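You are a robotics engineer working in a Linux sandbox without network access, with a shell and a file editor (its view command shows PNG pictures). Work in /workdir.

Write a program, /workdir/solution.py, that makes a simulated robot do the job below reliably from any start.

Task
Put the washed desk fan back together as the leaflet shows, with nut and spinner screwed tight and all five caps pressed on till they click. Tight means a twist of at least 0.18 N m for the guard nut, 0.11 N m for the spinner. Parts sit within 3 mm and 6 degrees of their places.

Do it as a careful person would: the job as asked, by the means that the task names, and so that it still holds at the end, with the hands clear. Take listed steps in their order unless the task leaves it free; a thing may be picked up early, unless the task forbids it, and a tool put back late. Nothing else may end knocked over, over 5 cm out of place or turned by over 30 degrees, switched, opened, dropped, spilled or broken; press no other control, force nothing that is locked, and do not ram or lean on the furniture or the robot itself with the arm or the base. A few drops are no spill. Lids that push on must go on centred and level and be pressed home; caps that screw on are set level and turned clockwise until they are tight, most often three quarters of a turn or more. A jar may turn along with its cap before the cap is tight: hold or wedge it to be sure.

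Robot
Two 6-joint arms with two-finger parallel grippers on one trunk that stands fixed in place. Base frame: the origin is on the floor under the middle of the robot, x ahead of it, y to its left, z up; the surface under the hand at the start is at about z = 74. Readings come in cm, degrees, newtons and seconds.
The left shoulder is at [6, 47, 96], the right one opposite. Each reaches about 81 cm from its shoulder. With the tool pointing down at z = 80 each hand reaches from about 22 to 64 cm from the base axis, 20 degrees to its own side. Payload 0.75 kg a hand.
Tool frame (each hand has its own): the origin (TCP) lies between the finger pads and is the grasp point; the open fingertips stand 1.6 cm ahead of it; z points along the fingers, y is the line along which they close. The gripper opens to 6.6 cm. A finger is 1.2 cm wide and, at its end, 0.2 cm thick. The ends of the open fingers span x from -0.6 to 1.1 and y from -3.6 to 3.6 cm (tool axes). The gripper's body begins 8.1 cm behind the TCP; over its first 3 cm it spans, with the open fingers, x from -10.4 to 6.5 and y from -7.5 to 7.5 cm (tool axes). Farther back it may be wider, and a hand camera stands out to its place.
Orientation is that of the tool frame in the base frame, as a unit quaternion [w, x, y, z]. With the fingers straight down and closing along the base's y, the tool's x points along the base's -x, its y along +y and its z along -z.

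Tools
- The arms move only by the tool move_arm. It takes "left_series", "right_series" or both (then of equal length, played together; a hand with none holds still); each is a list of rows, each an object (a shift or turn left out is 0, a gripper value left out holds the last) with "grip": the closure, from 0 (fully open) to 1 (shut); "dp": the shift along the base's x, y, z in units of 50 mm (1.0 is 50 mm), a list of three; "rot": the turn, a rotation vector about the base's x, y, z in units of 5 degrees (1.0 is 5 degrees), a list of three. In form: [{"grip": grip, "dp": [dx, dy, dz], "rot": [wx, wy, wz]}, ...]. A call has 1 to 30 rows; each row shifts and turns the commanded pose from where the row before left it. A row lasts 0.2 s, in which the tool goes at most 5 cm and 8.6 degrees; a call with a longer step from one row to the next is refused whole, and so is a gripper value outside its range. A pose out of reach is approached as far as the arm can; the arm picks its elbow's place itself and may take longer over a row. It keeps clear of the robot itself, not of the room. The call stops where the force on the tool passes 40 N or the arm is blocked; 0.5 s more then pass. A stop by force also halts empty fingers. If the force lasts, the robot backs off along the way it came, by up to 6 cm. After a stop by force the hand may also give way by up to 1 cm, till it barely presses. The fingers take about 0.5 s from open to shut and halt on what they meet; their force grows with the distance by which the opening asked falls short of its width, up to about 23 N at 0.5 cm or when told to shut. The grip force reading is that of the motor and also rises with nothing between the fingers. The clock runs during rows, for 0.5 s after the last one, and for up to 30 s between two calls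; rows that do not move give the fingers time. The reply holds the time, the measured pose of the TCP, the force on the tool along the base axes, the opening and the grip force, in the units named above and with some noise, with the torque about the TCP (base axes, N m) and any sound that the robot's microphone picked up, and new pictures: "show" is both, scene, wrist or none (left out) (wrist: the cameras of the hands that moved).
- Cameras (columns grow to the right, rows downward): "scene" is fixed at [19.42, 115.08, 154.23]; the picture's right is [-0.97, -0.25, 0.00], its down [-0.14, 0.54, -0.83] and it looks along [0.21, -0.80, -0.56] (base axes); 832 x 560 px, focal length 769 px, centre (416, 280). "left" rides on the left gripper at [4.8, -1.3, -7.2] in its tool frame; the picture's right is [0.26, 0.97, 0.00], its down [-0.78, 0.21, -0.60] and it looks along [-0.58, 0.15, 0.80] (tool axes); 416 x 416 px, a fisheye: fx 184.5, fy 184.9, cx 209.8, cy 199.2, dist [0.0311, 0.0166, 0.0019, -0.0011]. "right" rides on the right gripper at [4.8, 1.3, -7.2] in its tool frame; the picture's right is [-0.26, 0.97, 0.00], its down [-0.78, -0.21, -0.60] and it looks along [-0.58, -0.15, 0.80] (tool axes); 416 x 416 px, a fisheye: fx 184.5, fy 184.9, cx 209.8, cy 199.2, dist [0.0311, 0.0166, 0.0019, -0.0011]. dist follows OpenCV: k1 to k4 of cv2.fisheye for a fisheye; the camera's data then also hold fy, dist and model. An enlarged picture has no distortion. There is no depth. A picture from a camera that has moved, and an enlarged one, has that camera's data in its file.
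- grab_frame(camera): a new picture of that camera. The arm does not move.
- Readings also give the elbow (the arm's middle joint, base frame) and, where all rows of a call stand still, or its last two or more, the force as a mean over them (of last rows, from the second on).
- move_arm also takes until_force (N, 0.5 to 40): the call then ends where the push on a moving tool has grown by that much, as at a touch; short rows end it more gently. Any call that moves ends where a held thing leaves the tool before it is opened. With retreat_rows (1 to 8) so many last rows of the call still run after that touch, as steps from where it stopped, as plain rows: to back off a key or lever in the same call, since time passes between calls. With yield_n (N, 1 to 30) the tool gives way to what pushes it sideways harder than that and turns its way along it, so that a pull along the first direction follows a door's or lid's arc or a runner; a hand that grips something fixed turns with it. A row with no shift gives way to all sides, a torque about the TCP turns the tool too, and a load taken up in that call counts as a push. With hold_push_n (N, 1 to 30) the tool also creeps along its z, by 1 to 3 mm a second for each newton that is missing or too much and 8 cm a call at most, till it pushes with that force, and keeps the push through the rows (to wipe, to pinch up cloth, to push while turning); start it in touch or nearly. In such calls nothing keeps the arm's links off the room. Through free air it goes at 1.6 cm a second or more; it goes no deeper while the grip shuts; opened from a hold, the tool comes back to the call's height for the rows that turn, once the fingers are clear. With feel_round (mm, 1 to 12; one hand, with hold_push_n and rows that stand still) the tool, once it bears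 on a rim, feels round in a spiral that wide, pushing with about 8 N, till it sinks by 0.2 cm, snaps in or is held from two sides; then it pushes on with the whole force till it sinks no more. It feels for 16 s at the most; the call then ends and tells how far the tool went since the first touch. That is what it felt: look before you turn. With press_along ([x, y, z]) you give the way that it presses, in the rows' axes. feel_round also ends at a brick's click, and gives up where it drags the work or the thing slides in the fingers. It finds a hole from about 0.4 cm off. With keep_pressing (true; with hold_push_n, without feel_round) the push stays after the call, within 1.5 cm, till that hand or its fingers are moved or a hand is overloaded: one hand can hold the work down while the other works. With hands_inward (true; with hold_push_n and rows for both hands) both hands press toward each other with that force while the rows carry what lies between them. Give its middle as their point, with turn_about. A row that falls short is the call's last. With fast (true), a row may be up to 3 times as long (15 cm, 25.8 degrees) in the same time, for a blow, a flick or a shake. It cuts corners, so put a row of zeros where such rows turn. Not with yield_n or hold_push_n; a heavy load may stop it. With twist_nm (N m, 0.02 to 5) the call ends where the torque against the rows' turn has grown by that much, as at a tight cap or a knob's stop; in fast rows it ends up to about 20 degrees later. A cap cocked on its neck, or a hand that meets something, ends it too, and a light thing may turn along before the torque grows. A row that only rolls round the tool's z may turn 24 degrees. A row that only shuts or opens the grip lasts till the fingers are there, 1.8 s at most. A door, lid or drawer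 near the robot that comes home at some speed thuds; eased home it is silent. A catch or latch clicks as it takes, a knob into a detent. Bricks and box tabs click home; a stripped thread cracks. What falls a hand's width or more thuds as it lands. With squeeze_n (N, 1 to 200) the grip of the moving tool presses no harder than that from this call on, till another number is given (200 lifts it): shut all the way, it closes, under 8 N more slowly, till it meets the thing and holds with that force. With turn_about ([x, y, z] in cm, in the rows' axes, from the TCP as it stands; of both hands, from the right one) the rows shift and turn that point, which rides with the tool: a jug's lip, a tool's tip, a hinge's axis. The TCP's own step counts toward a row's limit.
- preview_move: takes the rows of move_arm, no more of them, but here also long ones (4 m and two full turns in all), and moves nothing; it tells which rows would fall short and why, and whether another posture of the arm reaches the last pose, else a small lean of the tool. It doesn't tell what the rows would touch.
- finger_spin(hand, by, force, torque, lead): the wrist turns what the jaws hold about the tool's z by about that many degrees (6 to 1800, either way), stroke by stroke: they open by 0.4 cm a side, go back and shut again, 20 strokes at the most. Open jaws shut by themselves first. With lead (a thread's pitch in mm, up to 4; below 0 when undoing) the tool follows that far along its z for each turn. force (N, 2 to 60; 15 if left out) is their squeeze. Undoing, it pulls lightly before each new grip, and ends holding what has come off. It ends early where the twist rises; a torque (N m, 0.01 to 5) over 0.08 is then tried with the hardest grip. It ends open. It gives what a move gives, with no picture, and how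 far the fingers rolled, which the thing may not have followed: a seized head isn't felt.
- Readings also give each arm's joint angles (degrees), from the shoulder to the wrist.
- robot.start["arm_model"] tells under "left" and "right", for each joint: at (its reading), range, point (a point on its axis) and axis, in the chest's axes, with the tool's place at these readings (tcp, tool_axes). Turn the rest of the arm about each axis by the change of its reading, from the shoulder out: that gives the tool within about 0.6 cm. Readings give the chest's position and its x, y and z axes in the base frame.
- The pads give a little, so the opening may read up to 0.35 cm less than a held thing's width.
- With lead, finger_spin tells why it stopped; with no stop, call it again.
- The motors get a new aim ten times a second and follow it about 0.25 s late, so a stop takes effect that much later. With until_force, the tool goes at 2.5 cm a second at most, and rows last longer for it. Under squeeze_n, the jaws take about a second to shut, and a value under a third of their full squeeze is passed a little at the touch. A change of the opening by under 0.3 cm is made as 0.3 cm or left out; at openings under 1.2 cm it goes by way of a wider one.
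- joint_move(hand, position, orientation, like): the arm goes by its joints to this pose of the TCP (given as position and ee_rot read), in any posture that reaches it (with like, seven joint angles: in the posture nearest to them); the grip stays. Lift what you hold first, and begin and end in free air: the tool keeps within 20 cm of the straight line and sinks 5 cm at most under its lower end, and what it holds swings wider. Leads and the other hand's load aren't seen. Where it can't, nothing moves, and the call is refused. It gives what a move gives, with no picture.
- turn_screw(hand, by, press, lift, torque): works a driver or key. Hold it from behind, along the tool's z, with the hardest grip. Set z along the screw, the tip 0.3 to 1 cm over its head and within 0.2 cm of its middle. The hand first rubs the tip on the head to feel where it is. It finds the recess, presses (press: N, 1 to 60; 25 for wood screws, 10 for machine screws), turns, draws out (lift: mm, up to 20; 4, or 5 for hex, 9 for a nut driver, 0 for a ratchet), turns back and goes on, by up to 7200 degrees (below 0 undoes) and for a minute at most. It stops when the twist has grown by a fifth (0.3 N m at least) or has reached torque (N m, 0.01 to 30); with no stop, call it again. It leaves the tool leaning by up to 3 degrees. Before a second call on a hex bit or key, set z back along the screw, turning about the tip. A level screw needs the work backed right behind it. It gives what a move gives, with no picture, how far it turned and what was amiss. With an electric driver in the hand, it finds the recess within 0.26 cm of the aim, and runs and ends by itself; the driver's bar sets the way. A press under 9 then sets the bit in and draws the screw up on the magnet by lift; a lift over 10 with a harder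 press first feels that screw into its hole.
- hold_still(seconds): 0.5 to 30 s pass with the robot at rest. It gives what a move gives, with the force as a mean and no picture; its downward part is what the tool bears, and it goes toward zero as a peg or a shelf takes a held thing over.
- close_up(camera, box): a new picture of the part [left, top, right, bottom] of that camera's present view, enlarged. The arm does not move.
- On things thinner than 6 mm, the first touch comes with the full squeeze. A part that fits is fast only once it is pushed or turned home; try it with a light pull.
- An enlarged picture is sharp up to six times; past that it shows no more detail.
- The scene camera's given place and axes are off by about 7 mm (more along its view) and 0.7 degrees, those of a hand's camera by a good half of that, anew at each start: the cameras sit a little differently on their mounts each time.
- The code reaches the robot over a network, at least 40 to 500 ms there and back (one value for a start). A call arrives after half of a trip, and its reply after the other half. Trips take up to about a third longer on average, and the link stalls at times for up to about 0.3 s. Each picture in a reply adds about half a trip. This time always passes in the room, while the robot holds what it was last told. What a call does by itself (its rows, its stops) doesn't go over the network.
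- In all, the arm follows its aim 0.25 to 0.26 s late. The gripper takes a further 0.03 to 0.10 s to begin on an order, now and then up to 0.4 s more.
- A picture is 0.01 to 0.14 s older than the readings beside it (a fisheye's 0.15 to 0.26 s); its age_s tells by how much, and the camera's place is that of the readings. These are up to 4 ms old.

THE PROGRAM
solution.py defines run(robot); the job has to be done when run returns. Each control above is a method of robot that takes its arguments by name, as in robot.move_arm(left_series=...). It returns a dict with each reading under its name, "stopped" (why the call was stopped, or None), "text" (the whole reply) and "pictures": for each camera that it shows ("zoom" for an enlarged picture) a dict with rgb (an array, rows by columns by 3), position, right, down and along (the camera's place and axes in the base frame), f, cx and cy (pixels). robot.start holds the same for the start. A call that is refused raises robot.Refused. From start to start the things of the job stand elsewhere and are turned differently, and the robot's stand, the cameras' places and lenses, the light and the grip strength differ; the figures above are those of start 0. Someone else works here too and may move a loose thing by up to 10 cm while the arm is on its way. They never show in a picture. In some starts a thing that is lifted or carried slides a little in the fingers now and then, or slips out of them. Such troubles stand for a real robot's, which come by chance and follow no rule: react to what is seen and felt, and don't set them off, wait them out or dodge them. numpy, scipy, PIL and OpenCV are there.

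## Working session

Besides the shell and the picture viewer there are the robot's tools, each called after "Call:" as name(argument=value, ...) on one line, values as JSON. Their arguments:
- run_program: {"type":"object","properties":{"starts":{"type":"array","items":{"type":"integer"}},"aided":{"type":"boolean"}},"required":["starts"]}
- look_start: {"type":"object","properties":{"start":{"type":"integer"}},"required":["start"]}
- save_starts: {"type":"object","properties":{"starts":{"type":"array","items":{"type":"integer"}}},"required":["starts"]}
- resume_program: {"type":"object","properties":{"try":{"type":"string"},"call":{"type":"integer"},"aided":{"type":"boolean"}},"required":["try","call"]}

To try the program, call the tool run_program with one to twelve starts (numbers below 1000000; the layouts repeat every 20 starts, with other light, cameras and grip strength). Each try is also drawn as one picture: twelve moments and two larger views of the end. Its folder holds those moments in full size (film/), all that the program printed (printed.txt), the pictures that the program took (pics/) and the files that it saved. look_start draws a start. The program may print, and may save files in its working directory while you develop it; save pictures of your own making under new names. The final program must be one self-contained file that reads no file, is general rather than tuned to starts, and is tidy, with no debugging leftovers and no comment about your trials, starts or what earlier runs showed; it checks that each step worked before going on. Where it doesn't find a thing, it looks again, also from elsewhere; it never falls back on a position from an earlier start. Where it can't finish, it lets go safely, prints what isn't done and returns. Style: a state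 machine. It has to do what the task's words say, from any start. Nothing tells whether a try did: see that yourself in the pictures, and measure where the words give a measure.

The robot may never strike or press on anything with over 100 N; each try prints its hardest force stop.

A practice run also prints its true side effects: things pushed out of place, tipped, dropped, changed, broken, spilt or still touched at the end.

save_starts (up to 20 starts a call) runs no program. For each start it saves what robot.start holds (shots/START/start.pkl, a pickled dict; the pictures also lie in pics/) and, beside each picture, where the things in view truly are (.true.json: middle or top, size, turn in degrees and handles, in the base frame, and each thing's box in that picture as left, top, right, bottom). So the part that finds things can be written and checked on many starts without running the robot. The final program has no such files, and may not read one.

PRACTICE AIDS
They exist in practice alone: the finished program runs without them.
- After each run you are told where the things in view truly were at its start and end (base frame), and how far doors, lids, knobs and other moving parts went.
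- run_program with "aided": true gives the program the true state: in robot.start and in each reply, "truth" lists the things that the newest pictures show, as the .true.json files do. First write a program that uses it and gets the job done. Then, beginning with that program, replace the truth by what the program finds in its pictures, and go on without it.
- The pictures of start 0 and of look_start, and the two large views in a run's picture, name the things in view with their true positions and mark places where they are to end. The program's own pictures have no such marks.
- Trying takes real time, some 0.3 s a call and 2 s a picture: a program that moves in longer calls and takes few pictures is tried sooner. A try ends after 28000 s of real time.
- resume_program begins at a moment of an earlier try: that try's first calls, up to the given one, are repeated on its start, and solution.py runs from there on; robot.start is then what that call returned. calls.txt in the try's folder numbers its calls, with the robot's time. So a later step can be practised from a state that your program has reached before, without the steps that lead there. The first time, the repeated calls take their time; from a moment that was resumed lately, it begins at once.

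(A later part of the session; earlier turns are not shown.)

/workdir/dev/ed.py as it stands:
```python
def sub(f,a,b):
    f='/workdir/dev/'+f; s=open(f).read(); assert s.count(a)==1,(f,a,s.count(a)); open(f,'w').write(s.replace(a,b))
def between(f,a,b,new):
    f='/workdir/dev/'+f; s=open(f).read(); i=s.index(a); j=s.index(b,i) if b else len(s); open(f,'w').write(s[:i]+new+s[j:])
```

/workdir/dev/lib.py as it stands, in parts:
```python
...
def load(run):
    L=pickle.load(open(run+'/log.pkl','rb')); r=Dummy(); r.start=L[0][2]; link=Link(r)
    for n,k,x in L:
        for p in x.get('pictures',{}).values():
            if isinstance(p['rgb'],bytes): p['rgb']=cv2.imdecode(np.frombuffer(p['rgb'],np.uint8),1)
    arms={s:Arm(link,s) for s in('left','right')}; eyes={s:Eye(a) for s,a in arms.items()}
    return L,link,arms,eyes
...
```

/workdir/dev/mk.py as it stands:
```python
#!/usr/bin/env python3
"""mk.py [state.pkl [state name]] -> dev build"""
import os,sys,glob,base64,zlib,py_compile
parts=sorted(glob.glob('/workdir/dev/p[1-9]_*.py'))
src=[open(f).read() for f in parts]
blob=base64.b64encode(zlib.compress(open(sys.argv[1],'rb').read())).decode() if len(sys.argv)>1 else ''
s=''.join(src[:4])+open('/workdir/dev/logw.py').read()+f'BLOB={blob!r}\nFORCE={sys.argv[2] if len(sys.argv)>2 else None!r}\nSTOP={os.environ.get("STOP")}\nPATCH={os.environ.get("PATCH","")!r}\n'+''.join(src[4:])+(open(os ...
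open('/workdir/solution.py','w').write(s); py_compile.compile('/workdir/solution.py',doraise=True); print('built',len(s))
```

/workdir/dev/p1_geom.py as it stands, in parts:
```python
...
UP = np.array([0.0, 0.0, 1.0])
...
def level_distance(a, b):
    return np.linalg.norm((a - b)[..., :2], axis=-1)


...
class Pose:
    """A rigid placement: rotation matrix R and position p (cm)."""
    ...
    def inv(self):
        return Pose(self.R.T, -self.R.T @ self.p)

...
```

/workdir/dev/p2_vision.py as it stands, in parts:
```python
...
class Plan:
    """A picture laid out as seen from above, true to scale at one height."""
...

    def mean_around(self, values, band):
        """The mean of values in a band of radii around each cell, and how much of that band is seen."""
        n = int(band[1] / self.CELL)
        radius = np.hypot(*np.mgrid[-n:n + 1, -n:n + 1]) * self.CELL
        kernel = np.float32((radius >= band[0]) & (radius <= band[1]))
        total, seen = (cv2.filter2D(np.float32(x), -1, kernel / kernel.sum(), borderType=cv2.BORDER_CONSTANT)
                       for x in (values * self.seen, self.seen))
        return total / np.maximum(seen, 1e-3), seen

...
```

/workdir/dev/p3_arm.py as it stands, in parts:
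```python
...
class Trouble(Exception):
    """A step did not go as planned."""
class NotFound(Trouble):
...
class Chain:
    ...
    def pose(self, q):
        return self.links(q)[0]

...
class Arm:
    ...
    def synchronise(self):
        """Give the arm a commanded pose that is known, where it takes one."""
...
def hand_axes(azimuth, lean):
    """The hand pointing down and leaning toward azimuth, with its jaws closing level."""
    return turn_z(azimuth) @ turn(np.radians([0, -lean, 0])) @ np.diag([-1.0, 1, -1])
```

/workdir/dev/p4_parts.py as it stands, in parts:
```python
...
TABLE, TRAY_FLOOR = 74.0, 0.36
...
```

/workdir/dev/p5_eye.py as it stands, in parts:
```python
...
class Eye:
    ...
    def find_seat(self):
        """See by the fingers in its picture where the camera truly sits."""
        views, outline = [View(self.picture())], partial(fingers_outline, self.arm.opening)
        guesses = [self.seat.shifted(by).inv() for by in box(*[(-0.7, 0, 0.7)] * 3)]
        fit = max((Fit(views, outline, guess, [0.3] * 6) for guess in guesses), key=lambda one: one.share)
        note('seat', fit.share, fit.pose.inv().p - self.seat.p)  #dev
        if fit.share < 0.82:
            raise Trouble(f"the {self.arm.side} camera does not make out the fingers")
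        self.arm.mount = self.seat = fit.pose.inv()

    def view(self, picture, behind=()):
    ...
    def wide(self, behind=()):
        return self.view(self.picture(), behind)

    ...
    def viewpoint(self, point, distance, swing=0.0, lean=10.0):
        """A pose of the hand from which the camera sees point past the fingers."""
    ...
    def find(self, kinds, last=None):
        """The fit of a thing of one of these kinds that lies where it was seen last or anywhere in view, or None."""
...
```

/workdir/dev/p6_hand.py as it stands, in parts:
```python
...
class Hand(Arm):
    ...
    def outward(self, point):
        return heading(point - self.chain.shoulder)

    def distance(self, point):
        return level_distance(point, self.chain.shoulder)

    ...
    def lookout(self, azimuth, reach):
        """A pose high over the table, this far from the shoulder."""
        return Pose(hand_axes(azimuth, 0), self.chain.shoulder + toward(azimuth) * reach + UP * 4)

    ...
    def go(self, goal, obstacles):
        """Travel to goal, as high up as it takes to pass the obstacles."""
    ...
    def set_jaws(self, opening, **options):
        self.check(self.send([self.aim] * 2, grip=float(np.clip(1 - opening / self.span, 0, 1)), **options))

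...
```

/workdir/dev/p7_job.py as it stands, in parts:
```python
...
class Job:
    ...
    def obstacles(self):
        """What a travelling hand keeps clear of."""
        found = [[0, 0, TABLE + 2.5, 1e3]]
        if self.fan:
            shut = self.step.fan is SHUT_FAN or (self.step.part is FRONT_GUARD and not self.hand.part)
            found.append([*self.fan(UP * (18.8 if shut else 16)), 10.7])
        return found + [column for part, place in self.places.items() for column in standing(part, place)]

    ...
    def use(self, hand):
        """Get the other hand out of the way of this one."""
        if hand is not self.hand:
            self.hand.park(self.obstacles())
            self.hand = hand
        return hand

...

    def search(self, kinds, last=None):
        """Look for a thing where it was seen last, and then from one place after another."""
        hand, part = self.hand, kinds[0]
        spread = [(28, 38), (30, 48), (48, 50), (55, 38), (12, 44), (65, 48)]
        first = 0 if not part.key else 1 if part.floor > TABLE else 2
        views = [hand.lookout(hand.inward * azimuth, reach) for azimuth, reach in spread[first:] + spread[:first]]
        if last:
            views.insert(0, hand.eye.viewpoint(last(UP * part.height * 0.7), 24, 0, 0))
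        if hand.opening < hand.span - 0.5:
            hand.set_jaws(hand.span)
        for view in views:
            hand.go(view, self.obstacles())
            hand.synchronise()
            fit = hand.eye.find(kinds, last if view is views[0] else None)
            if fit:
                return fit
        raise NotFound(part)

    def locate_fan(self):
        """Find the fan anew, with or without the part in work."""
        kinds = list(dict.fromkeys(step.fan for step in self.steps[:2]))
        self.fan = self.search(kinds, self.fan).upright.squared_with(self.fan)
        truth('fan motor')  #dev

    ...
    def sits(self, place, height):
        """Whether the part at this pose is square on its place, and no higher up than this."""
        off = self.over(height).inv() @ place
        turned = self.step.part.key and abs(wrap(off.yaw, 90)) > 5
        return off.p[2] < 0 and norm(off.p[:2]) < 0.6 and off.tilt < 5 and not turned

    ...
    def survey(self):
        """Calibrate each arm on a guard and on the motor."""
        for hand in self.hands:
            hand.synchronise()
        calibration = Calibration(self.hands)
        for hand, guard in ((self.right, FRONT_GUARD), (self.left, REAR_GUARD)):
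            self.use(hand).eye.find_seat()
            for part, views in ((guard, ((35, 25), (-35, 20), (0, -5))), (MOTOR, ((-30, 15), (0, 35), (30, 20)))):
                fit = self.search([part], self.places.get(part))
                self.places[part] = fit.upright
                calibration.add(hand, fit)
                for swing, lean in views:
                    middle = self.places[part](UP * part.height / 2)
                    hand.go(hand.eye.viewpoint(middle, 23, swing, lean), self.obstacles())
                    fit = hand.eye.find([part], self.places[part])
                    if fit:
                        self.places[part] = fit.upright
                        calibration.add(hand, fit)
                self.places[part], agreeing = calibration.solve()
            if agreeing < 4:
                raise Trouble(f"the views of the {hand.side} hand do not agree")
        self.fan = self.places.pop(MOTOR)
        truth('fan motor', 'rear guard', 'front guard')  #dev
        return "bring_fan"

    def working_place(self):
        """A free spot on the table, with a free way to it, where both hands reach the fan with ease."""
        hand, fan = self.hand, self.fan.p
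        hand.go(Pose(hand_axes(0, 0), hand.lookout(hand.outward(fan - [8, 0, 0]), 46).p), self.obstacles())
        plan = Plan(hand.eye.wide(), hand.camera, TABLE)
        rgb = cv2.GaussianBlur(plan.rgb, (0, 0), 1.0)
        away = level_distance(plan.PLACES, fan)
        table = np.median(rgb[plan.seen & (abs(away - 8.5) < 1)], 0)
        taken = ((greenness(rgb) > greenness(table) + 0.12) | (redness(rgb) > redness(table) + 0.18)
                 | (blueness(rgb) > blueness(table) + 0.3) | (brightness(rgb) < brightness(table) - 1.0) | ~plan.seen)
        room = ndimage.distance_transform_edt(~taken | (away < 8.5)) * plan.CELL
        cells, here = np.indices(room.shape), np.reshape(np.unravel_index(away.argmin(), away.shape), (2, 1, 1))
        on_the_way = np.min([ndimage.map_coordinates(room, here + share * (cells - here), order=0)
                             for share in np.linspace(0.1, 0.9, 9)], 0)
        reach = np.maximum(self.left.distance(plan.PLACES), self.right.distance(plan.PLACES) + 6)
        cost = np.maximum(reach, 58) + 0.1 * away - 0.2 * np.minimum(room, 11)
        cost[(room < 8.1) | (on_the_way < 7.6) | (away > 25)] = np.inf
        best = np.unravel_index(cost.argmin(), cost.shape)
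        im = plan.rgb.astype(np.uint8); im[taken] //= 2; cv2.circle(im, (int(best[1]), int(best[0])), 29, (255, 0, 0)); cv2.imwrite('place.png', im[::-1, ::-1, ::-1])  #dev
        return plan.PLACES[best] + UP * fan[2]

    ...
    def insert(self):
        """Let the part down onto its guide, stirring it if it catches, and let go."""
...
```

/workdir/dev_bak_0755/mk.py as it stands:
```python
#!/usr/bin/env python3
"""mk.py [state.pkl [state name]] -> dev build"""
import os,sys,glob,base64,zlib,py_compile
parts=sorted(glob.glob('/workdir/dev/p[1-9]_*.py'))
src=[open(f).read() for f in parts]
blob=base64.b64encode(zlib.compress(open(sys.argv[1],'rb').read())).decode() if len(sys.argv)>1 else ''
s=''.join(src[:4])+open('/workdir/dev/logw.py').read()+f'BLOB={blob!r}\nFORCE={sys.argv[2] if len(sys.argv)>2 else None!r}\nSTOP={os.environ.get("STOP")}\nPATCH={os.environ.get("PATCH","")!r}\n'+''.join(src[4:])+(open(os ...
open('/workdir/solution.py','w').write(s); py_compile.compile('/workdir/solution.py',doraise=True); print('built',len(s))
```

View /tmp/m.png

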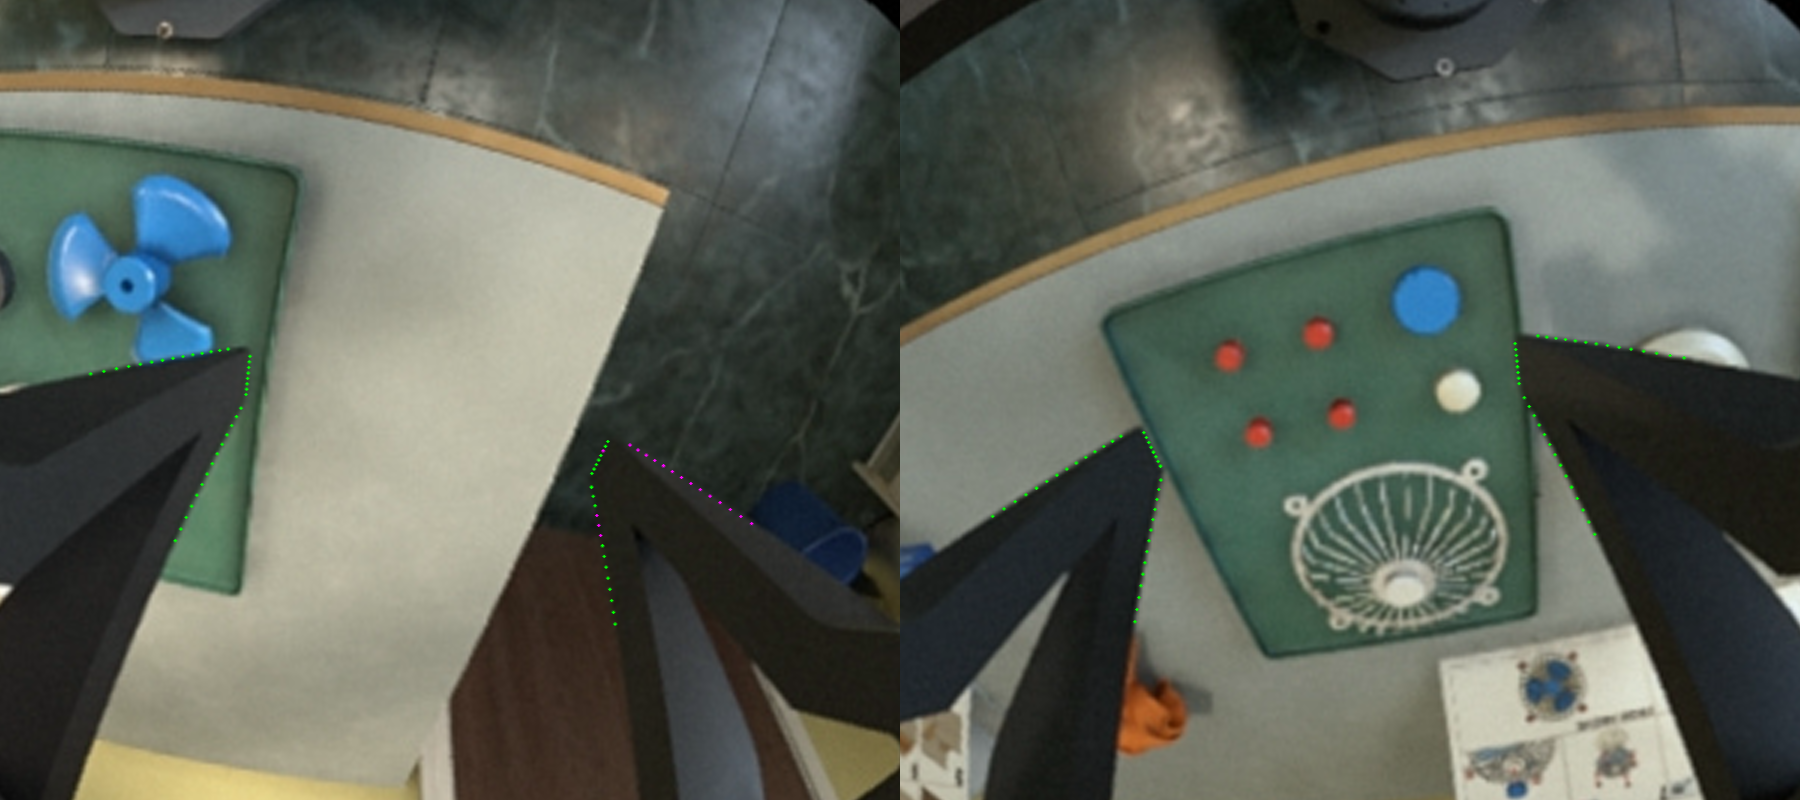

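```bash
cd /workdir && grep -n "Trouble" runs/026_start85/notes.txt | head -3; grep -n "Trouble" runs/026_start80/notes.txt | head -3; n=$(grep -n "Trouble" runs/026_start85/notes.txt | grep front | head -1 | cut -d: -f1); sed -n "$((n-22)),$((n+14))p" runs/026_start85/notes.txt | cut -c1-170; echo; n=$(grep -n "Trouble" runs/026_start80/notes.txt | grep lock | head -1 | cut -d: -f1); sed -n "$((n-14)),$((n+40))p" runs/026_start80/notes.txt | cut -c1-170; cat dev/tr.py
```

```text
369:[387] Trouble the left arm stopped in row 11 (left hand): the held thing left the tool; the commanded pose is now the measured one
640:[670] Trouble the right arm stopped in row 13 (right hand): the held thing left the tool; the commanded pose is now the measured one
670:[748] Trouble the front guard is not to be found
102:[119] Trouble the left arm stopped in row 5 (left hand): the held thing left the tool; the commanded pose is now the measured one
375:[378] Trouble the rotor is not where it was
690:[702] Trouble the right arm stopped in row 13 (right hand): the held thing left the tool; the commanded pose is now the measured one
[680]      fit outline 0.65 1000 [34.25 -2.31 73.87] d [ 0.  0. -0.] tilt 0.07 yaw 69.46
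[680]    truth fan motor [34.2, -2.4, 82.0] 160.0 0 [74.0, 90.0]
[682]      fit front_guard 0.44 1587 [34.27 -2.33 87.12] d [ 0.02 -0.03 -0.35] tilt 0.75 yaw 69.75
[682]      fit front_guard 0.44 1589 [34.27 -2.33 87.12] d [ 0.02 -0.03 -0.35] tilt 0.74 yaw 69.74
[682]      fit front_guard 0.44 1587 [34.27 -2.33 87.12] d [ 0. -0.  0.] tilt 0.75 yaw 69.75
[682] === state find 4 t 1239.0
[688]      fit front_guard 0.32 786 [34.99 -3.39 74.7 ] d [1.11 0.9  0.35] tilt 10.34 yaw -8.43
[688]      fit front_guard 0.27 1566 [34.99 -3.37 74.73] d [-0.01  0.01  0.03] tilt 11.27 yaw -8.97
[688]      fit front_guard 0.27 1566 [34.99 -3.38 74.73] d [ 0. -0. -0.] tilt 11.26 yaw -9.0
[688]      fit front_guard 0.27 1566 [35.   -3.36 74.74] d [0.01 0.01 0.01] tilt 10.91 yaw -8.94
[721]      fit front_guard 0.26 798 [33.84 -3.84 72.51] d [-0.04  0.45 -1.84] tilt 5.06 yaw 49.01
[721]      fit front_guard 0.22 1598 [33.82 -3.9  72.79] d [-0.03 -0.06  0.28] tilt 4.26 yaw 73.97
[721]      fit front_guard 0.22 1598 [33.82 -3.9  72.78] d [-0. -0. -0.] tilt 4.26 yaw 73.98
[721]      fit front_guard 0.22 1598 [33.81 -3.91 72.78] d [-0.   -0.   -0.01] tilt 4.25 yaw 73.96
[722]      fit front_guard 0.45 550 [ 37.56 -25.51  73.87] d [-0.19  0.49 -0.49] tilt 4.86 yaw 33.45
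[722]      fit front_guard 0.39 1162 [ 37.87 -25.23  73.5 ] d [ 0.31  0.28 -0.38] tilt 9.04 yaw 42.29
[722]      fit front_guard 0.4 1117 [ 37.85 -25.22  73.48] d [-0.03  0.01 -0.01] tilt 9.08 yaw 34.47
[722]      fit front_guard 0.39 1121 [ 37.86 -25.1   73.52] d [0.01 0.12 0.04] tilt 9.91 yaw 34.77
[736]      fit front_guard 0.51 760 [ 48.5  -19.17  75.73] d [-0.75  1.08  1.37] tilt 4.3 yaw 11.62
[736]      fit front_guard 0.39 1514 [ 48.33 -18.76  75.88] d [-0.17  0.41  0.15] tilt 5.17 yaw 13.24
[736]      fit front_guard 0.4 1514 [ 48.34 -18.73  75.89] d [0.01 0.04 0.01] tilt 5.23 yaw 15.87
[736]      fit front_guard 0.39 1514 [ 48.27 -18.64  75.96] d [-0.07  0.09  0.07] tilt 5.24 yaw 15.62
[748] Trouble the front guard is not to be found
[749]    truth fan motor [34.2, -2.4, 82.0] 160.0 0 [74.0, 90.0]
[749]    truth front guard [37.5, -6.9, 89.2] -32.0 22 [82.6, 95.8]
[749] === state recover 4 t 1360.5
[752] === state inspect 4 t 1365.1
[757]      fit outline 0.63 500 [34.31 -2.25 73.86] d [ 0.06  0.04 -0.01] tilt 0.32 yaw 62.67
[757]      fit outline 0.59 997 [34.32 -2.24 73.82] d [ 0.01  0.02 -0.03] tilt 0.33 yaw 62.6
[757]      fit outline 0.76 1004 [34.34 -2.26 73.82] d [ 0.01 -0.02 -0.01] tilt 0.23 yaw 69.5
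[757]      fit outline 0.75 1004 [34.35 -2.28 73.81] d [ 0.01 -0.02 -0.  ] tilt 0.17 yaw 69.5
[757]    truth fan motor [34.2, -2.4, 82.0] 160.0 0 [74.0, 90.0]
[759]      fit front_guard 0.5 1590 [34.29 -2.26 86.99] d [-0.03  0.05 -0.42] tilt 0.43 yaw 69.31
[759]      fit front_guard 0.5 1590 [34.29 -2.26 86.99] d [-0.03  0.05 -0.42] tilt 0.48 yaw 69.21
[759]      fit front_guard 0.5 1590 [34.29 -2.26 86.99] d [ 0. -0. -0.] tilt 0.46 yaw 69.25
[759] === state find 4 t 1371.1
[766]      fit front_guard 0.32 790 [35.44 -5.82 74.91] d [ 1.55 -1.53  0.56] tilt 2.79 yaw 72.59

[1006]      fit locking_cap 0.82 97 [25.32  7.04 89.25] d [0.   0.01 0.01] tilt 0.1 yaw 71.2
[1006]    truth fan motor [35.0, 6.2, 82.0] -140.0 0 [74.0, 90.0]
[1006]    truth locking cap [34.1, -3.6, 88.8] -64.0 0 [88.0, 89.5]
[1006]    truth locking cap [25.4, 7.2, 89.7] 169.0 180 [89.0, 90.5]
[1006]    truth locking cap [36.0, 15.9, 88.8] 19.0 0 [88.0, 89.5]
[1006]    truth locking cap [44.8, 5.2, 88.8] 55.0 0 [88.0, 89.5]
[1007]       lower 0.22 [ 0.02 -0.07  0.66 -0.54] [4.7, 10.8, 1.9]
[1008]       lower 0.0 [ 0.04  0.14  0.66 -0.61] [-3.8, -10.7, 2.1]
[1010]      fit locking_cap 0.79 96 [25.27  7.05 89.25] d [0.   0.01 0.  ] tilt 0.23 yaw 70.89
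[1010]    truth fan motor [35.0, 6.2, 82.0] -140.0 0 [74.0, 90.0]
[1010]    truth locking cap [34.1, -3.6, 88.8] -64.0 0 [88.0, 89.5]
[1010]    truth locking cap [25.3, 7.2, 89.7] 169.0 180 [89.0, 90.5]
[1010]    truth locking cap [36.0, 15.9, 88.8] 19.0 0 [88.0, 89.5]
[1010]    truth locking cap [44.8, 5.2, 88.8] 55.0 0 [88.0, 89.5]
[1010] Trouble the locking cap does not go on
[1011]    truth fan motor [35.0, 6.2, 82.0] -140.0 0 [74.0, 90.0]
[1011]    truth locking cap [34.1, -3.6, 88.8] -64.0 0 [88.0, 89.5]
[1011]    truth locking cap [25.3, 7.2, 89.7] 169.0 180 [89.0, 90.5]
[1011]    truth locking cap [36.0, 15.9, 88.8] 19.0 0 [88.0, 89.5]
[1011]    truth locking cap [44.8, 5.2, 88.8] 55.0 0 [88.0, 89.5]
[1011] === state recover 8 t 1719.3
[1015]      fit locking_cap 0.81 97 [25.18  6.83 92.81] d [-0.    0.01  0.  ] tilt 0.57 yaw 70.87
[1015] === state carry 8 t 1724.0
[1016] aside [0. 0. 0.] 1.0
[1021]      fit locking_cap 0.8 97 [25.23  6.94 91.5 ] d [-0.  0. -0.] tilt 0.16 yaw 71.49
[1023]      fit outline 0.65 931 [35.08  6.1  74.09] d [0.08 0.04 0.01] tilt 0.15 yaw -139.96
[1023]      fit outline 0.65 934 [35.09  6.11 74.1 ] d [0.1  0.04 0.01] tilt 0.21 yaw -139.96
[1023]      fit outline 0.65 934 [35.09  6.11 74.1 ] d [0. 0. 0.] tilt 0.21 yaw -139.96
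[1024]      fit pin 0.98 72 [25.25  6.93 74.08] d [-0.03 -0.02 -0.01] tilt 0.01 yaw -139.96
[1024]    truth fan motor [35.0, 6.2, 82.0] -140.0 0 [74.0, 90.0]
[1024] === state insert 8 t 1730.5
[1027]      fit locking_cap 0.82 96 [25.31  6.89 90.17] d [-0.01 -0.    0.02] tilt 0.14 yaw 71.04
[1028]       settle [-0.05  0.02 -0.04 -0.08] 0.29
[1030]      fit locking_cap 0.81 97 [25.2   6.96 89.33] d [ 0.    0.   -0.01] tilt 0.29 yaw 71.32
[1030]    truth fan motor [35.0, 6.2, 82.0] -140.0 0 [74.0, 90.0]
[1030]    truth locking cap [34.1, -3.6, 88.8] -64.0 0 [88.0, 89.5]
[1030]    truth locking cap [25.2, 7.1, 89.8] 170.0 180 [89.0, 90.6]
[1030]    truth locking cap [36.0, 15.9, 88.8] 19.0 0 [88.0, 89.5]
[1030]    truth locking cap [44.8, 5.2, 88.8] 55.0 0 [88.0, 89.5]
[1031]       lower 0.0 [0.03 0.2  0.62 0.08] [1.1, 2.2, 7.2]
[1033]      fit locking_cap 0.8 98 [25.27  7.11 89.22] d [-0.01 -0.02  0.02] tilt 1.9 yaw 71.46
[1033]    truth fan motor [35.0, 6.2, 82.0] -140.0 0 [74.0, 90.0]
[1033]    truth locking cap [34.1, -3.6, 88.8] -64.0 0 [88.0, 89.5]
[1033]    truth locking cap [25.3, 7.3, 89.7] 170.0 178 [88.9, 90.5]
[1033]    truth locking cap [36.0, 15.9, 88.8] 19.0 0 [88.0, 89.5]
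[1033]    truth locking cap [44.8, 5.2, 88.8] 55.0 0 [88.0, 89.5]
[1034]       lower 0.12 [-0.11 -0.09  0.64  0.08] [1.9, 0.1, 0.8]
[1035]       lower 0.0 [-0.04  0.12  0.65  0.34] [1.1, 2.1, 7.6]
[1037]      fit locking_cap 0.8 97 [25.21  7.06 89.23] d [-0.    0.01 -0.  ] tilt 2.04 yaw 71.74
[1037]    truth fan motor [35.0, 6.2, 82.0] -140.0 0 [74.0, 90.0]
[1037]    truth locking cap [34.1, -3.6, 88.8] -64.0 0 [88.0, 89.5]
[1037]    truth locking cap [25.2, 7.3, 89.7] 171.0 178 [88.9, 90.5]
[1037]    truth locking cap [36.0, 15.9, 88.8] 19.0 0 [88.0, 89.5]
[1037]    truth locking cap [44.8, 5.2, 88.8] 55.0 0 [88.0, 89.5]
[1038]       lower 0.22 [-0.11 -0.06  0.67  0.61] [-1.2, -2.5, -0.3]
#!/usr/bin/env python3
"""tr.py run first last [cols] -> montage of traced fits (last fit per call+name)"""
import sys,pickle,cv2,numpy as np
sys.path.insert(0,'/workdir/dev'); from mont import mont
T=pickle.load(open(sys.argv[1]+'/trace.pkl','rb')); sel=sys.argv[2]
if '-' in sel: a,b=map(int,sel.split('-')); ok=lambda t:a<=t[0]<=b
elif sel[0].isdigit(): ok=lambda t:t[0] in map(int,sel.split(','))
else: ok=lambda t:t[1] in sel.split(',')
d={(t[0],t[1]):t for t in T if ok(t)}
ims=[cv2.imdecode(np.frombuffer(t[3],np.uint8),1)[...,::-1].copy() for t in d.values()][:20]
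cols=3 if len(ims)<=6 else 4 if len(ims)<=12 else 5
mont(ims,cols=cols,size=1560//cols)
```

```bash
cd /workdir && grep -n "Trouble" runs/026_start80/notes.txt | cut -c1-150; echo; n=$(grep -n "Trouble.*left the tool" runs/026_start80/notes.txt | tail -1 | cut -d: -f1); sed -n "$((n-10)),$((n+30))p" runs/026_start80/notes.txt | cut -c1-150;  echo; sed -n 630,645p runs/026_start85/notes.txt | cut -c1-150; echo; for r in runs/02[0-6]_*; do awk -v r=$r '/=== state/{s=$4" "$5} /aside/{s=s"+aside"} /Trouble.*left the tool/{print r, s, $1, $9}' $r/notes.txt; done | column -c 200
```

```text
102:[119] Trouble the left arm stopped in row 5 (left hand): the held thing left the tool; the commanded pose is now the measured one
375:[378] Trouble the rotor is not where it was
690:[702] Trouble the right arm stopped in row 13 (right hand): the held thing left the tool; the commanded pose is now the measured one
1050:[1010] Trouble the locking cap does not go on
1098:[1041] Trouble the locking cap does not go on
1162:[1102] Trouble the locking cap has slipped in the fingers
1230:[1162] Trouble the locking cap does not go on
1296:[1219] Trouble the locking cap does not go on
1346:[1252] Trouble the locking cap does not go on
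1412:[1309] Trouble the locking cap does not go on

[689] === state take 5 t 1249.2
[689]    plan locking cap lean 10.0 strain [0.06 0.09] stretch [40.48 50.32] [array([ 0., 32., -0.]), array([-0., 62., -0.])]
[693]      fit locking_cap 0.93 150 [ 43.06 -23.48  74.36] d [0.03 0.15 0.03] tilt 0.04 yaw 32.23
[694]       settle [-0.04  0.09  0.03 -0.21] 0.04
[695]       settle [-0.01  0.04  0.03 -0.06] 0.16
[696]    grip locking cap 1.57 21.1
[699]      fit locking_cap 0.94 93 [ 43.19 -23.54  77.12] d [ 0.02 -0.06 -0.03] tilt 0.14 yaw 32.25
[699] === state carry 5 t 1266.0
[700] aside [0. 0. 0.] 1.0
[702]    ! move_arm stopped in row 13 (right hand): the held thing left the tool; the commanded pose is now the measured one ['heard: thud']
[702] Trouble the right arm stopped in row 13 (right hand): the held thing left the tool; the commanded pose is now the measured one
[703]    truth fan motor [35.0, 6.2, 82.0] -140.0 0 [74.0, 90.0]
[703]    truth locking cap [32.0, -13.0, 75.1] 105.0 180 [74.4, 75.9]
[703] === state recover 5 t 1273.2
[706] === state inspect 5 t 1278.0
[712]      fit outline 0.66 769 [35.03  5.98 74.02] d [ 0.01 -0.06 -0.03] tilt 0.08 yaw 65.74
[712]      fit outline 0.75 1577 [35.04  5.98 74.06] d [ 0.02 -0.01  0.04] tilt 0.07 yaw 130.04
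[712]      fit outline 0.75 1577 [35.04  5.98 74.06] d [0. 0. 0.] tilt 0.07 yaw 130.04
[712]      fit outline 0.75 1577 [35.04  5.98 74.06] d [ 0. -0.  0.] tilt 0.07 yaw 130.04
[712]    truth fan motor [35.0, 6.2, 82.0] -140.0 0 [74.0, 90.0]
[713]      fit locking_cap 0.19 149 [33.72 -3.49 88.12] d [-0.46  0.29 -0.09] tilt 4.73 yaw 56.84
[713]      fit locking_cap 0.16 150 [33.71 -3.44 88.31] d [-0.47  0.34  0.1 ] tilt 3.93 yaw 56.81
[713]      fit locking_cap 0.17 150 [33.6  -3.58 88.43] d [-0.11 -0.14  0.12] tilt 6.36 yaw 56.75
[713] === state find 5 t 1283.8
[719]      fit locking_cap 0.12 298 [33.86 -4.99 74.35] d [-0.33 -1.27 -0.  ] tilt 0.02 yaw -0.0
[719]      fit locking_cap 0.06 148 [33.91 -4.94 74.37] d [0.05 0.05 0.01] tilt 0.01 yaw 0.0
[720]      fit locking_cap 0.82 302 [ 42.29 -17.61  74.41] d [ 0.04 -0.11  0.05] tilt 0.09 yaw 0.0
[720]      fit locking_cap 0.86 151 [ 42.28 -17.6   74.45] d [-0.02  0.01  0.04] tilt 0.11 yaw 0.0
[720] === state take 5 t 1294.7
[720]    plan locking cap lean 10.0 strain [0.06 0.08] stretch [43.38 50.28] [array([ 0., 36., -0.]), array([-0., 62., -0.])]
[726]      fit locking_cap 0.94 149 [ 42.22 -17.54  74.34] d [-0.06  0.05 -0.1 ] tilt 0.05 yaw 39.01
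[727]       settle [ 0.15  0.23  0.   -0.11] 0.44
[728]       settle [ 0.02  0.04 -0.04  0.24] 0.26
[729]    grip locking cap 1.6 21.3
[732]      fit locking_cap 0.96 92 [ 42.32 -17.48  77.55] d [-0.06  0.05 -0.  ] tilt 0.11 yaw 38.81
[732] === state carry 5 t 1316.0
[733] aside [0. 0. 0.] 1.0
[738]      fit locking_cap 0.96 93 [34.29 -3.91 91.25] d [ 0.01 -0.01 -0.  ] tilt 0.2 yaw 56.77
[740]      fit outline 0.67 395 [35.01  6.02 74.06] d [-0.02  0.04  0.  ] tilt 0.08 yaw -139.88
[740]      fit outline 0.67 393 [35.2   6.18 74.19] d [0.17 0.19 0.13] tilt 1.06 yaw -139.88
[740]      fit outline 0.67 391 [35.22  6.21 74.2 ] d [0.02 0.03 0.02] tilt 1.21 yaw -139.87

[659]       settle [ 0.01  0.17  0.1  -0.17] 0.54
[660]       settle [-0.03  0.15  0.11 -0.17] 0.47
[661]       settle [ 0.04  0.02  0.13 -0.13] 0.86
[663]    grip front guard 3.07 21.4
[667]      fit front_guard 0.7 1209 [ 56.09 -25.27  77.34] d [ 0.01 -0.01  0.03] tilt 0.39 yaw 0.48
[667]      fit front_guard 0.7 1210 [ 56.09 -25.27  77.34] d [ 0.01 -0.01  0.03] tilt 0.39 yaw 0.48
[667]      fit front_guard 0.7 1209 [ 56.09 -25.27  77.34] d [-0.  0.  0.] tilt 0.39 yaw 0.48
[667] === state carry 4 t 1219.5
[668] aside [-1.   -1.73  0.  ] 0.74
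[670]    ! move_arm stopped in row 13 (right hand): the held thing left the tool; the commanded pose is now the measured one []
[670] Trouble the right arm stopped in row 13 (right hand): the held thing left the tool; the commanded pose is now the measured one
[671]    truth fan motor [34.2, -2.4, 82.0] 160.0 0 [74.0, 90.0]
[671]    truth front guard [37.5, -6.9, 89.2] -32.0 23 [82.6, 95.8]
[671] === state recover 4 t 1227.1
[674] === state inspect 4 t 1232.2
[680]      fit outline 0.7 499 [34.17 -2.36 73.93] d [-0.08 -0.02  0.04] tilt 0.57 yaw 69.61
bash: column: command not found
awk: fatal: cannot open file `runs/020_start25/notes.txt' for reading: No such file or directory
awk: fatal: cannot open file `runs/021_start25/notes.txt' for reading: No such file or directory
awk: fatal: cannot open file `runs/022_start27/notes.txt' for reading: No such file or directory
awk: fatal: cannot open file `runs/022_start34/notes.txt' for reading: No such file or directory
awk: fatal: cannot open file `runs/022_start39/notes.txt' for reading: No such file or directory
awk: fatal: cannot open file `runs/022_start42/notes.txt' for reading: No such file or directory
```

```bash
cd /workdir && for r in runs/0[12]*_*; do [ -f $r/notes.txt ] && awk -v r=$r '/=== state/{s=$4" "$5} /aside/{s=s"+aside"} /Trouble.*left the tool/{printf "%s %s %s row %s | ", substr(r,6), s, $1, $9}' $r/notes.txt; done; echo; ls runs | sed 's/_start.*//' | uniq -c | tr '\n' ' '
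```

```text
023_start23 take 0 [108] row 10 | 023_start23 take 2 [413] row 10 | 023_start27 take 4 [522] row 8 | 023_start51 take 4 [751] row 10 | 023_start56 take 4 [560] row 6 | 024_start75 carry 0+aside [112] row 6 | 024_start79 carry 4 [594] row 10 | 026_start70 carry 0+aside [116] row 11 | 026_start80 carry 0+aside [119] row 5 | 026_start80 carry 5+aside [702] row 13 | 026_start85 carry 2+aside [387] row 11 | 026_start85 carry 4+aside [670] row 13 | 
      1 002       1 003       1 004       3 005       4 006       2 007       1 008       1 009       4 010       1 011       1 012       1 013       1 014       1 015       1 016       1 017       1 018       1 019       1 020       1 021       4 022      12 023      12 024       1 025      12 026 # notes
```

```bash
cd /workdir/dev && cat > /tmp/e.py <<'E'
import sys; sys.path.insert(0,'/workdir/dev')
from ed import *
between('p7_job.py','    def search(self, kinds, last=None):','    def locate_fan','''    def look_around(self, part, last=None):
        """Take the hand to where a part was seen last, and then to one lookout after another."""
        hand = self.hand
        spread = [(28, 38), (30, 48), (48, 50), (55, 38), (12, 44), (65, 48)]
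        first = 0 if not part.key else 1 if part.floor > TABLE else 2
        views = [(hand.lookout(hand.inward * azimuth, reach), None) for azimuth, reach in spread[first:] + spread[:first]]
        if last:
            views.insert(0, (hand.eye.viewpoint(last(UP * part.height * 0.7), 24, 0, 0), last))
        if hand.opening < hand.span - 0.5:
            hand.set_jaws(hand.span)
        for view, expected in views:
            hand.go(view, self.obstacles())
            hand.synchronise()
            yield expected

    def search(self, kinds, last=None):
        """The fit of a thing of one of these kinds."""
        for expected in self.look_around(kinds[0], last):
            fit = self.hand.eye.find(kinds, expected)
            if fit:
                return fit
        raise NotFound(kinds[0])

''')
sub('p7_job.py','''            self.use(hand).eye.find_seat()
''','''            self.use(hand)
            if not any(hand.eye.find_seat() for _ in self.look_around(guard)):
                raise Trouble(f"the {hand.side} camera does not make out the fingers")
''')
sub('p5_eye.py','''where the camera truly sits."""''','''where the camera truly sits. Returns whether they were clear to see."""''')
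sub('p5_eye.py','''        if fit.share < 0.82:
            raise Trouble(f"the {self.arm.side} camera does not make out the fingers")
        self.arm.mount = self.seat = fit.pose.inv()
''','''        if fit.share < 0.85:
            return False
        self.arm.mount = self.seat = fit.pose.inv()
        return True
''')
between('p7_job.py','''        hand.go(Pose(hand_axes(0, 0), hand.lookout(hand.outward(fan''','''        cells, here =''','''        away = level_distance(Plan.PLACES, fan)
        free = away < 8.5
        for lean in (0, 25):
            hand.go(Pose(hand_axes(0, lean), hand.lookout(hand.outward(fan - [8, 0, 0]), 46).p), self.obstacles())
            free |= Plan(hand.eye.wide(), hand.camera, TABLE).coloured_like(abs(away - 8.5) < 1)
            plan = Plan(hand.eye.view(self.link.readings['pictures'][hand.side]), hand.camera, TABLE)  #dev
        room = ndimage.distance_transform_edt(free) * Plan.CELL
''')
sub('p7_job.py','self.left.distance(plan.PLACES), self.right.distance(plan.PLACES)','self.left.distance(Plan.PLACES), self.right.distance(Plan.PLACES)')
sub('p7_job.py','im[taken] //= 2','im[~free] //= 2')
sub('p7_job.py','''        return plan.PLACES[best] + UP * fan[2]''','''        if not np.isfinite(cost[best]):
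            raise Trouble("no room for the fan is to be seen")
        return Plan.PLACES[best] + UP * fan[2]''')
sub('p2_vision.py','''    def mean_around(self, values, band):''','''    def coloured_like(self, cells):
        """Which cells are seen to have the colour of these, be it in the shade."""
        rgb = cv2.GaussianBlur(self.rgb, (0, 0), 1.0)
        usual = np.median(rgb[self.seen & cells], 0)
        limits = {greenness: 0.12, redness: 0.18, blueness: 0.3, darkness: 1.0}
        return self.seen & np.all([cue(rgb) < cue(usual) + limit for cue, limit in limits.items()], 0)

    def mean_around(self, values, band):''')
E
python3 /tmp/e.py && STOP="(0,'find')" ./mk.py && grep -h "fell short" -B6 ../runs/026_start90/notes.txt | cut -c1-220 | head -20; python3 - <<'E'
import pickle
L=pickle.load(open('/workdir/runs/026_start90/log.pkl','rb'))
for i,(n,k,r) in enumerate(L):
    if 'out of reach' in r.get('text',''):
        print(i,n,str(k)[:200]); print([l for l in r['text'].split('\n') if 'reach' in l or 'left_joint' in l]); print([l for l in L[i-1][2]['text'].split('\n') if 'reach' in l or 'left_joint' in l])
E
```

```text
built 84893
[306]       twist 1 -0.1 0.0 0
[307]       twist 2 0.1 -0.02 0
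[308]       twist 3 0.53 -0.0 0.35
[308] stroke 12 10.39 [-0.    0.   -0.06]
[308]    truth fan motor [31.0, 2.6, 82.0] -144.0 0 [74.0, 90.0]
[308]    truth guard nut [31.0, 2.6, 85.0] -150.0 0 [84.3, 85.7]
[309] Trouble the left arm fell short
309 move_arm {'left_series': [{'dp': [0.0, 0.0, 0.0], 'rot': [-1.646061936541076e-14, -2.225483069204543e-17, -3.367221959358731e-17], 'grip': 0.0}, {'dp': [0.0, 0.0, 0.0], 'rot': [-1.646061936541076e-14, -2.22548
['left_joint angles: [57.9, 35.9, 0.0, 74.7, 8.4, 68.5, -82.4]', "left hand out of reach, approached as far as the arm can: row 1 (row 1: the arm can't take that pose from this posture; short by 0.0 cm and 4.0 degrees)"]
['left_joint angles: [57.9, 35.9, 0.0, 74.7, 8.4, 68.4, -82.3]']
```

Call:
run_program(starts=[82,91,93,60], aided=true)

```text
start 82: the program ran to its end; ended at 252 s after 104 calls; force stops 0; side effects: none; picture: runs/027_start82/film.png
truly, at the start (base frame, cm): fan motor middle [54.9, -3.3, 82.0], turned -86.0 degrees; rear guard middle [59.4, 18.9, 76.9], turned -91.0 degrees; fan rotor middle [42.5, 25.0, 75.8], turned -91.0 degrees; front guard middle [62.4, -29.8, 76.7], turned -88.0 degrees; guard nut middle [44.3, 12.6, 75.1], turned -91.0 degrees; spinner middle [48.1, -23.8, 75.2], turned -88.0 degrees; centre cap middle [41.7, -25.1, 75.1], turned -88.0 degrees; locking cap middle [48.5, -31.8, 75.1], turned -88.0 degrees; locking cap middle [48.7, -37.8, 75.1], turned -88.0 degrees; locking cap middle [42.5, -32.1, 75.1], turned -88.0 degrees; locking cap middle [42.7, -38.1, 75.1], turned -88.0 degrees; guard tray middle [55.0, -32.1, 74.7], turned -88.0 degrees; rotor tray middle [51.9, 21.5, 74.7], turned -91.0 degrees
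truly, at the end (base frame, cm): fan motor middle [40.9, -3.4, 82.0], turned -41.0 degrees; rear guard middle [59.4, 18.9, 76.9], turned -91.0 degrees; fan rotor middle [42.5, 25.0, 75.8], turned -91.0 degrees; front guard middle [62.4, -29.8, 76.7], turned -88.0 degrees; guard nut middle [44.3, 12.6, 75.1], turned -91.0 degrees; spinner middle [48.1, -23.8, 75.2], turned -88.0 degrees; centre cap middle [41.7, -25.1, 75.1], turned -88.0 degrees; locking cap middle [48.5, -31.8, 75.1], turned -88.0 degrees; locking cap middle [48.7, -37.8, 75.1], turned -88.0 degrees; locking cap middle [42.5, -32.1, 75.1], turned -88.0 degrees; locking cap middle [42.7, -38.1, 75.1], turned -88.0 degrees; rotor tray middle [51.9, 21.5, 74.7], turned -91.0 degrees; guard tray middle [55.0, -32.1, 74.7], turned -88.0 degrees
wall 292 cpu 64

start 91: the program ran to its end; ended at 246 s after 105 calls; force stops 0; side effects: none; picture: runs/027_start91/film.png
truly, at the start (base frame, cm): fan motor middle [54.8, 0.1, 82.0], turned -90.0 degrees; rear guard middle [59.6, 24.9, 76.9], turned -91.0 degrees; fan rotor middle [42.7, 31.0, 75.8], turned -91.0 degrees; front guard middle [62.3, -25.9, 76.7], turned -93.0 degrees; guard nut middle [44.5, 18.6, 75.1], turned -91.0 degrees; spinner middle [48.7, -18.7, 75.2], turned -93.0 degrees; centre cap middle [42.2, -19.3, 75.1], turned -93.0 degrees; locking cap middle [48.2, -26.6, 75.1], turned -93.0 degrees; locking cap middle [47.9, -32.6, 75.1], turned -93.0 degrees; locking cap middle [42.3, -26.3, 75.1], turned -93.0 degrees; locking cap middle [41.9, -32.3, 75.1], turned -93.0 degrees; guard tray middle [54.7, -27.5, 74.7], turned -93.0 degrees; rotor tray middle [52.1, 27.5, 74.7], turned -91.0 degrees
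truly, at the end (base frame, cm): fan motor middle [41.7, -3.9, 82.0], turned -127.0 degrees; rear guard middle [59.6, 24.9, 76.9], turned -91.0 degrees; fan rotor middle [42.7, 31.0, 75.8], turned -91.0 degrees; front guard middle [62.3, -25.9, 76.7], turned -93.0 degrees; guard nut middle [44.5, 18.6, 75.1], turned -91.0 degrees; spinner middle [48.7, -18.7, 75.2], turned -93.0 degrees; centre cap middle [42.2, -19.3, 75.1], turned -93.0 degrees; locking cap middle [48.2, -26.6, 75.1], turned -93.0 degrees; locking cap middle [47.9, -32.6, 75.1], turned -93.0 degrees; locking cap middle [42.3, -26.3, 75.1], turned -93.0 degrees; locking cap middle [41.9, -32.3, 75.1], turned -93.0 degrees; guard tray middle [54.7, -27.5, 74.7], turned -93.0 degrees; rotor tray middle [52.1, 27.5, 74.7], turned -91.0 degrees; desk fan leaflet middle [85.4, -0.4, 87.3], turned -91.0 degrees
wall 305 cpu 64

start 93: the program ran to its end; ended at 230 s after 103 calls; force stops 0; side effects: none; picture: runs/027_start93/film.png
truly, at the start (base frame, cm): fan motor middle [54.0, 0.2, 82.0], turned -72.0 degrees; rear guard middle [61.2, 23.3, 76.9], turned -93.0 degrees; fan rotor middle [44.5, 29.9, 75.8], turned -93.0 degrees; front guard middle [62.3, -22.9, 76.7], turned -90.0 degrees; guard nut middle [45.9, 17.5, 75.1], turned -93.0 degrees; spinner middle [48.2, -16.5, 75.2], turned -90.0 degrees; centre cap middle [41.7, -17.6, 75.1], turned -90.0 degrees; locking cap middle [48.3, -24.5, 75.1], turned -90.0 degrees; locking cap middle [48.3, -30.5, 75.1], turned -90.0 degrees; locking cap middle [42.3, -24.6, 75.1], turned -90.0 degrees; locking cap middle [42.3, -30.6, 75.1], turned -90.0 degrees; guard tray middle [54.8, -25.0, 74.7], turned -90.0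 degrees; rotor tray middle [53.9, 26.1, 74.7], turned -93.0 degrees
truly, at the end (base frame, cm): fan motor middle [40.3, -4.2, 82.0], turned -39.0 degrees; rear guard middle [61.2, 23.3, 76.9], turned -93.0 degrees; front guard middle [62.3, -22.9, 76.7], turned -90.0 degrees; guard nut middle [45.9, 17.5, 75.1], turned -93.0 degrees; spinner middle [48.2, -16.5, 75.2], turned -90.0 degrees; centre cap middle [41.7, -17.6, 75.1], turned -90.0 degrees; locking cap middle [48.3, -24.5, 75.1], turned -90.0 degrees; locking cap middle [48.3, -30.5, 75.1], turned -90.0 degrees; locking cap middle [42.3, -24.6, 75.1], turned -90.0 degrees; locking cap middle [42.3, -30.6, 75.1], turned -90.0 degrees; guard tray middle [54.8, -25.0, 74.7], turned -90.0 degrees; rotor tray middle [53.9, 26.1, 74.7], turned -93.0 degrees; polish tin middle [45.0, -75.0, 75.6], turned -90.0 degrees; steel wool box middle [54.0, -74.0, 76.0], turned -93.0 degrees
wall 274 cpu 62

start 60: the program ran to its end; ended at 225 s after 104 calls; force stops 0; side effects: none; picture: runs/027_start60/film.png
truly, at the start (base frame, cm): fan motor middle [48.1, 12.4, 82.0], turned -92.0 degrees; rear guard middle [57.5, 32.5, 76.9], turned -90.0 degrees; fan rotor middle [40.5, 38.3, 75.8], turned -90.0 degrees; front guard middle [55.7, -14.2, 76.7], turned -82.0 degrees; guard nut middle [42.5, 26.0, 75.1], turned -90.0 degrees; spinner middle [41.0, -9.6, 75.2], turned -82.0 degrees; centre cap middle [34.7, -11.4, 75.1], turned -82.0 degrees; locking cap middle [42.0, -17.5, 75.1], turned -82.0 degrees; locking cap middle [42.8, -23.5, 75.1], turned -82.0 degrees; locking cap middle [36.1, -18.3, 75.1], turned -82.0 degrees; locking cap middle [36.9, -24.3, 75.1], turned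 -82.0 degrees; guard tray middle [48.5, -17.2, 74.7], turned -82.0 degrees; rotor tray middle [50.0, 35.0, 74.7], turned -90.0 degrees
truly, at the end (base frame, cm): fan motor middle [35.8, 2.6, 82.0], turned -119.0 degrees; rear guard middle [57.5, 32.5, 76.9], turned -90.0 degrees; fan rotor middle [40.5, 38.3, 75.8], turned -90.0 degrees; front guard middle [55.7, -14.2, 76.7], turned -82.0 degrees; guard nut middle [42.5, 26.0, 75.1], turned -90.0 degrees; spinner middle [41.0, -9.6, 75.2], turned -82.0 degrees; centre cap middle [34.7, -11.4, 75.1], turned -82.0 degrees; locking cap middle [42.0, -17.5, 75.1], turned -82.0 degrees; locking cap middle [42.8, -23.5, 75.1], turned -82.0 degrees; locking cap middle [36.1, -18.3, 75.1], turned -82.0 degrees; locking cap middle [36.9, -24.3, 75.1], turned -82.0 degrees; guard tray middle [48.5, -17.2, 74.7], turned -82.0 degrees; polish tin middle [40.0, -65.0, 75.6], turned -90.0 degrees; steel wool box middle [49.0, -64.0, 76.0], turned -93.0 degrees; soap box middle [58.0, -64.0, 75.7], turned -86.0 degrees; rotor tray middle [50.0, 35.0, 74.7], turned -90.0 degrees
wall 297 cpu 69
```

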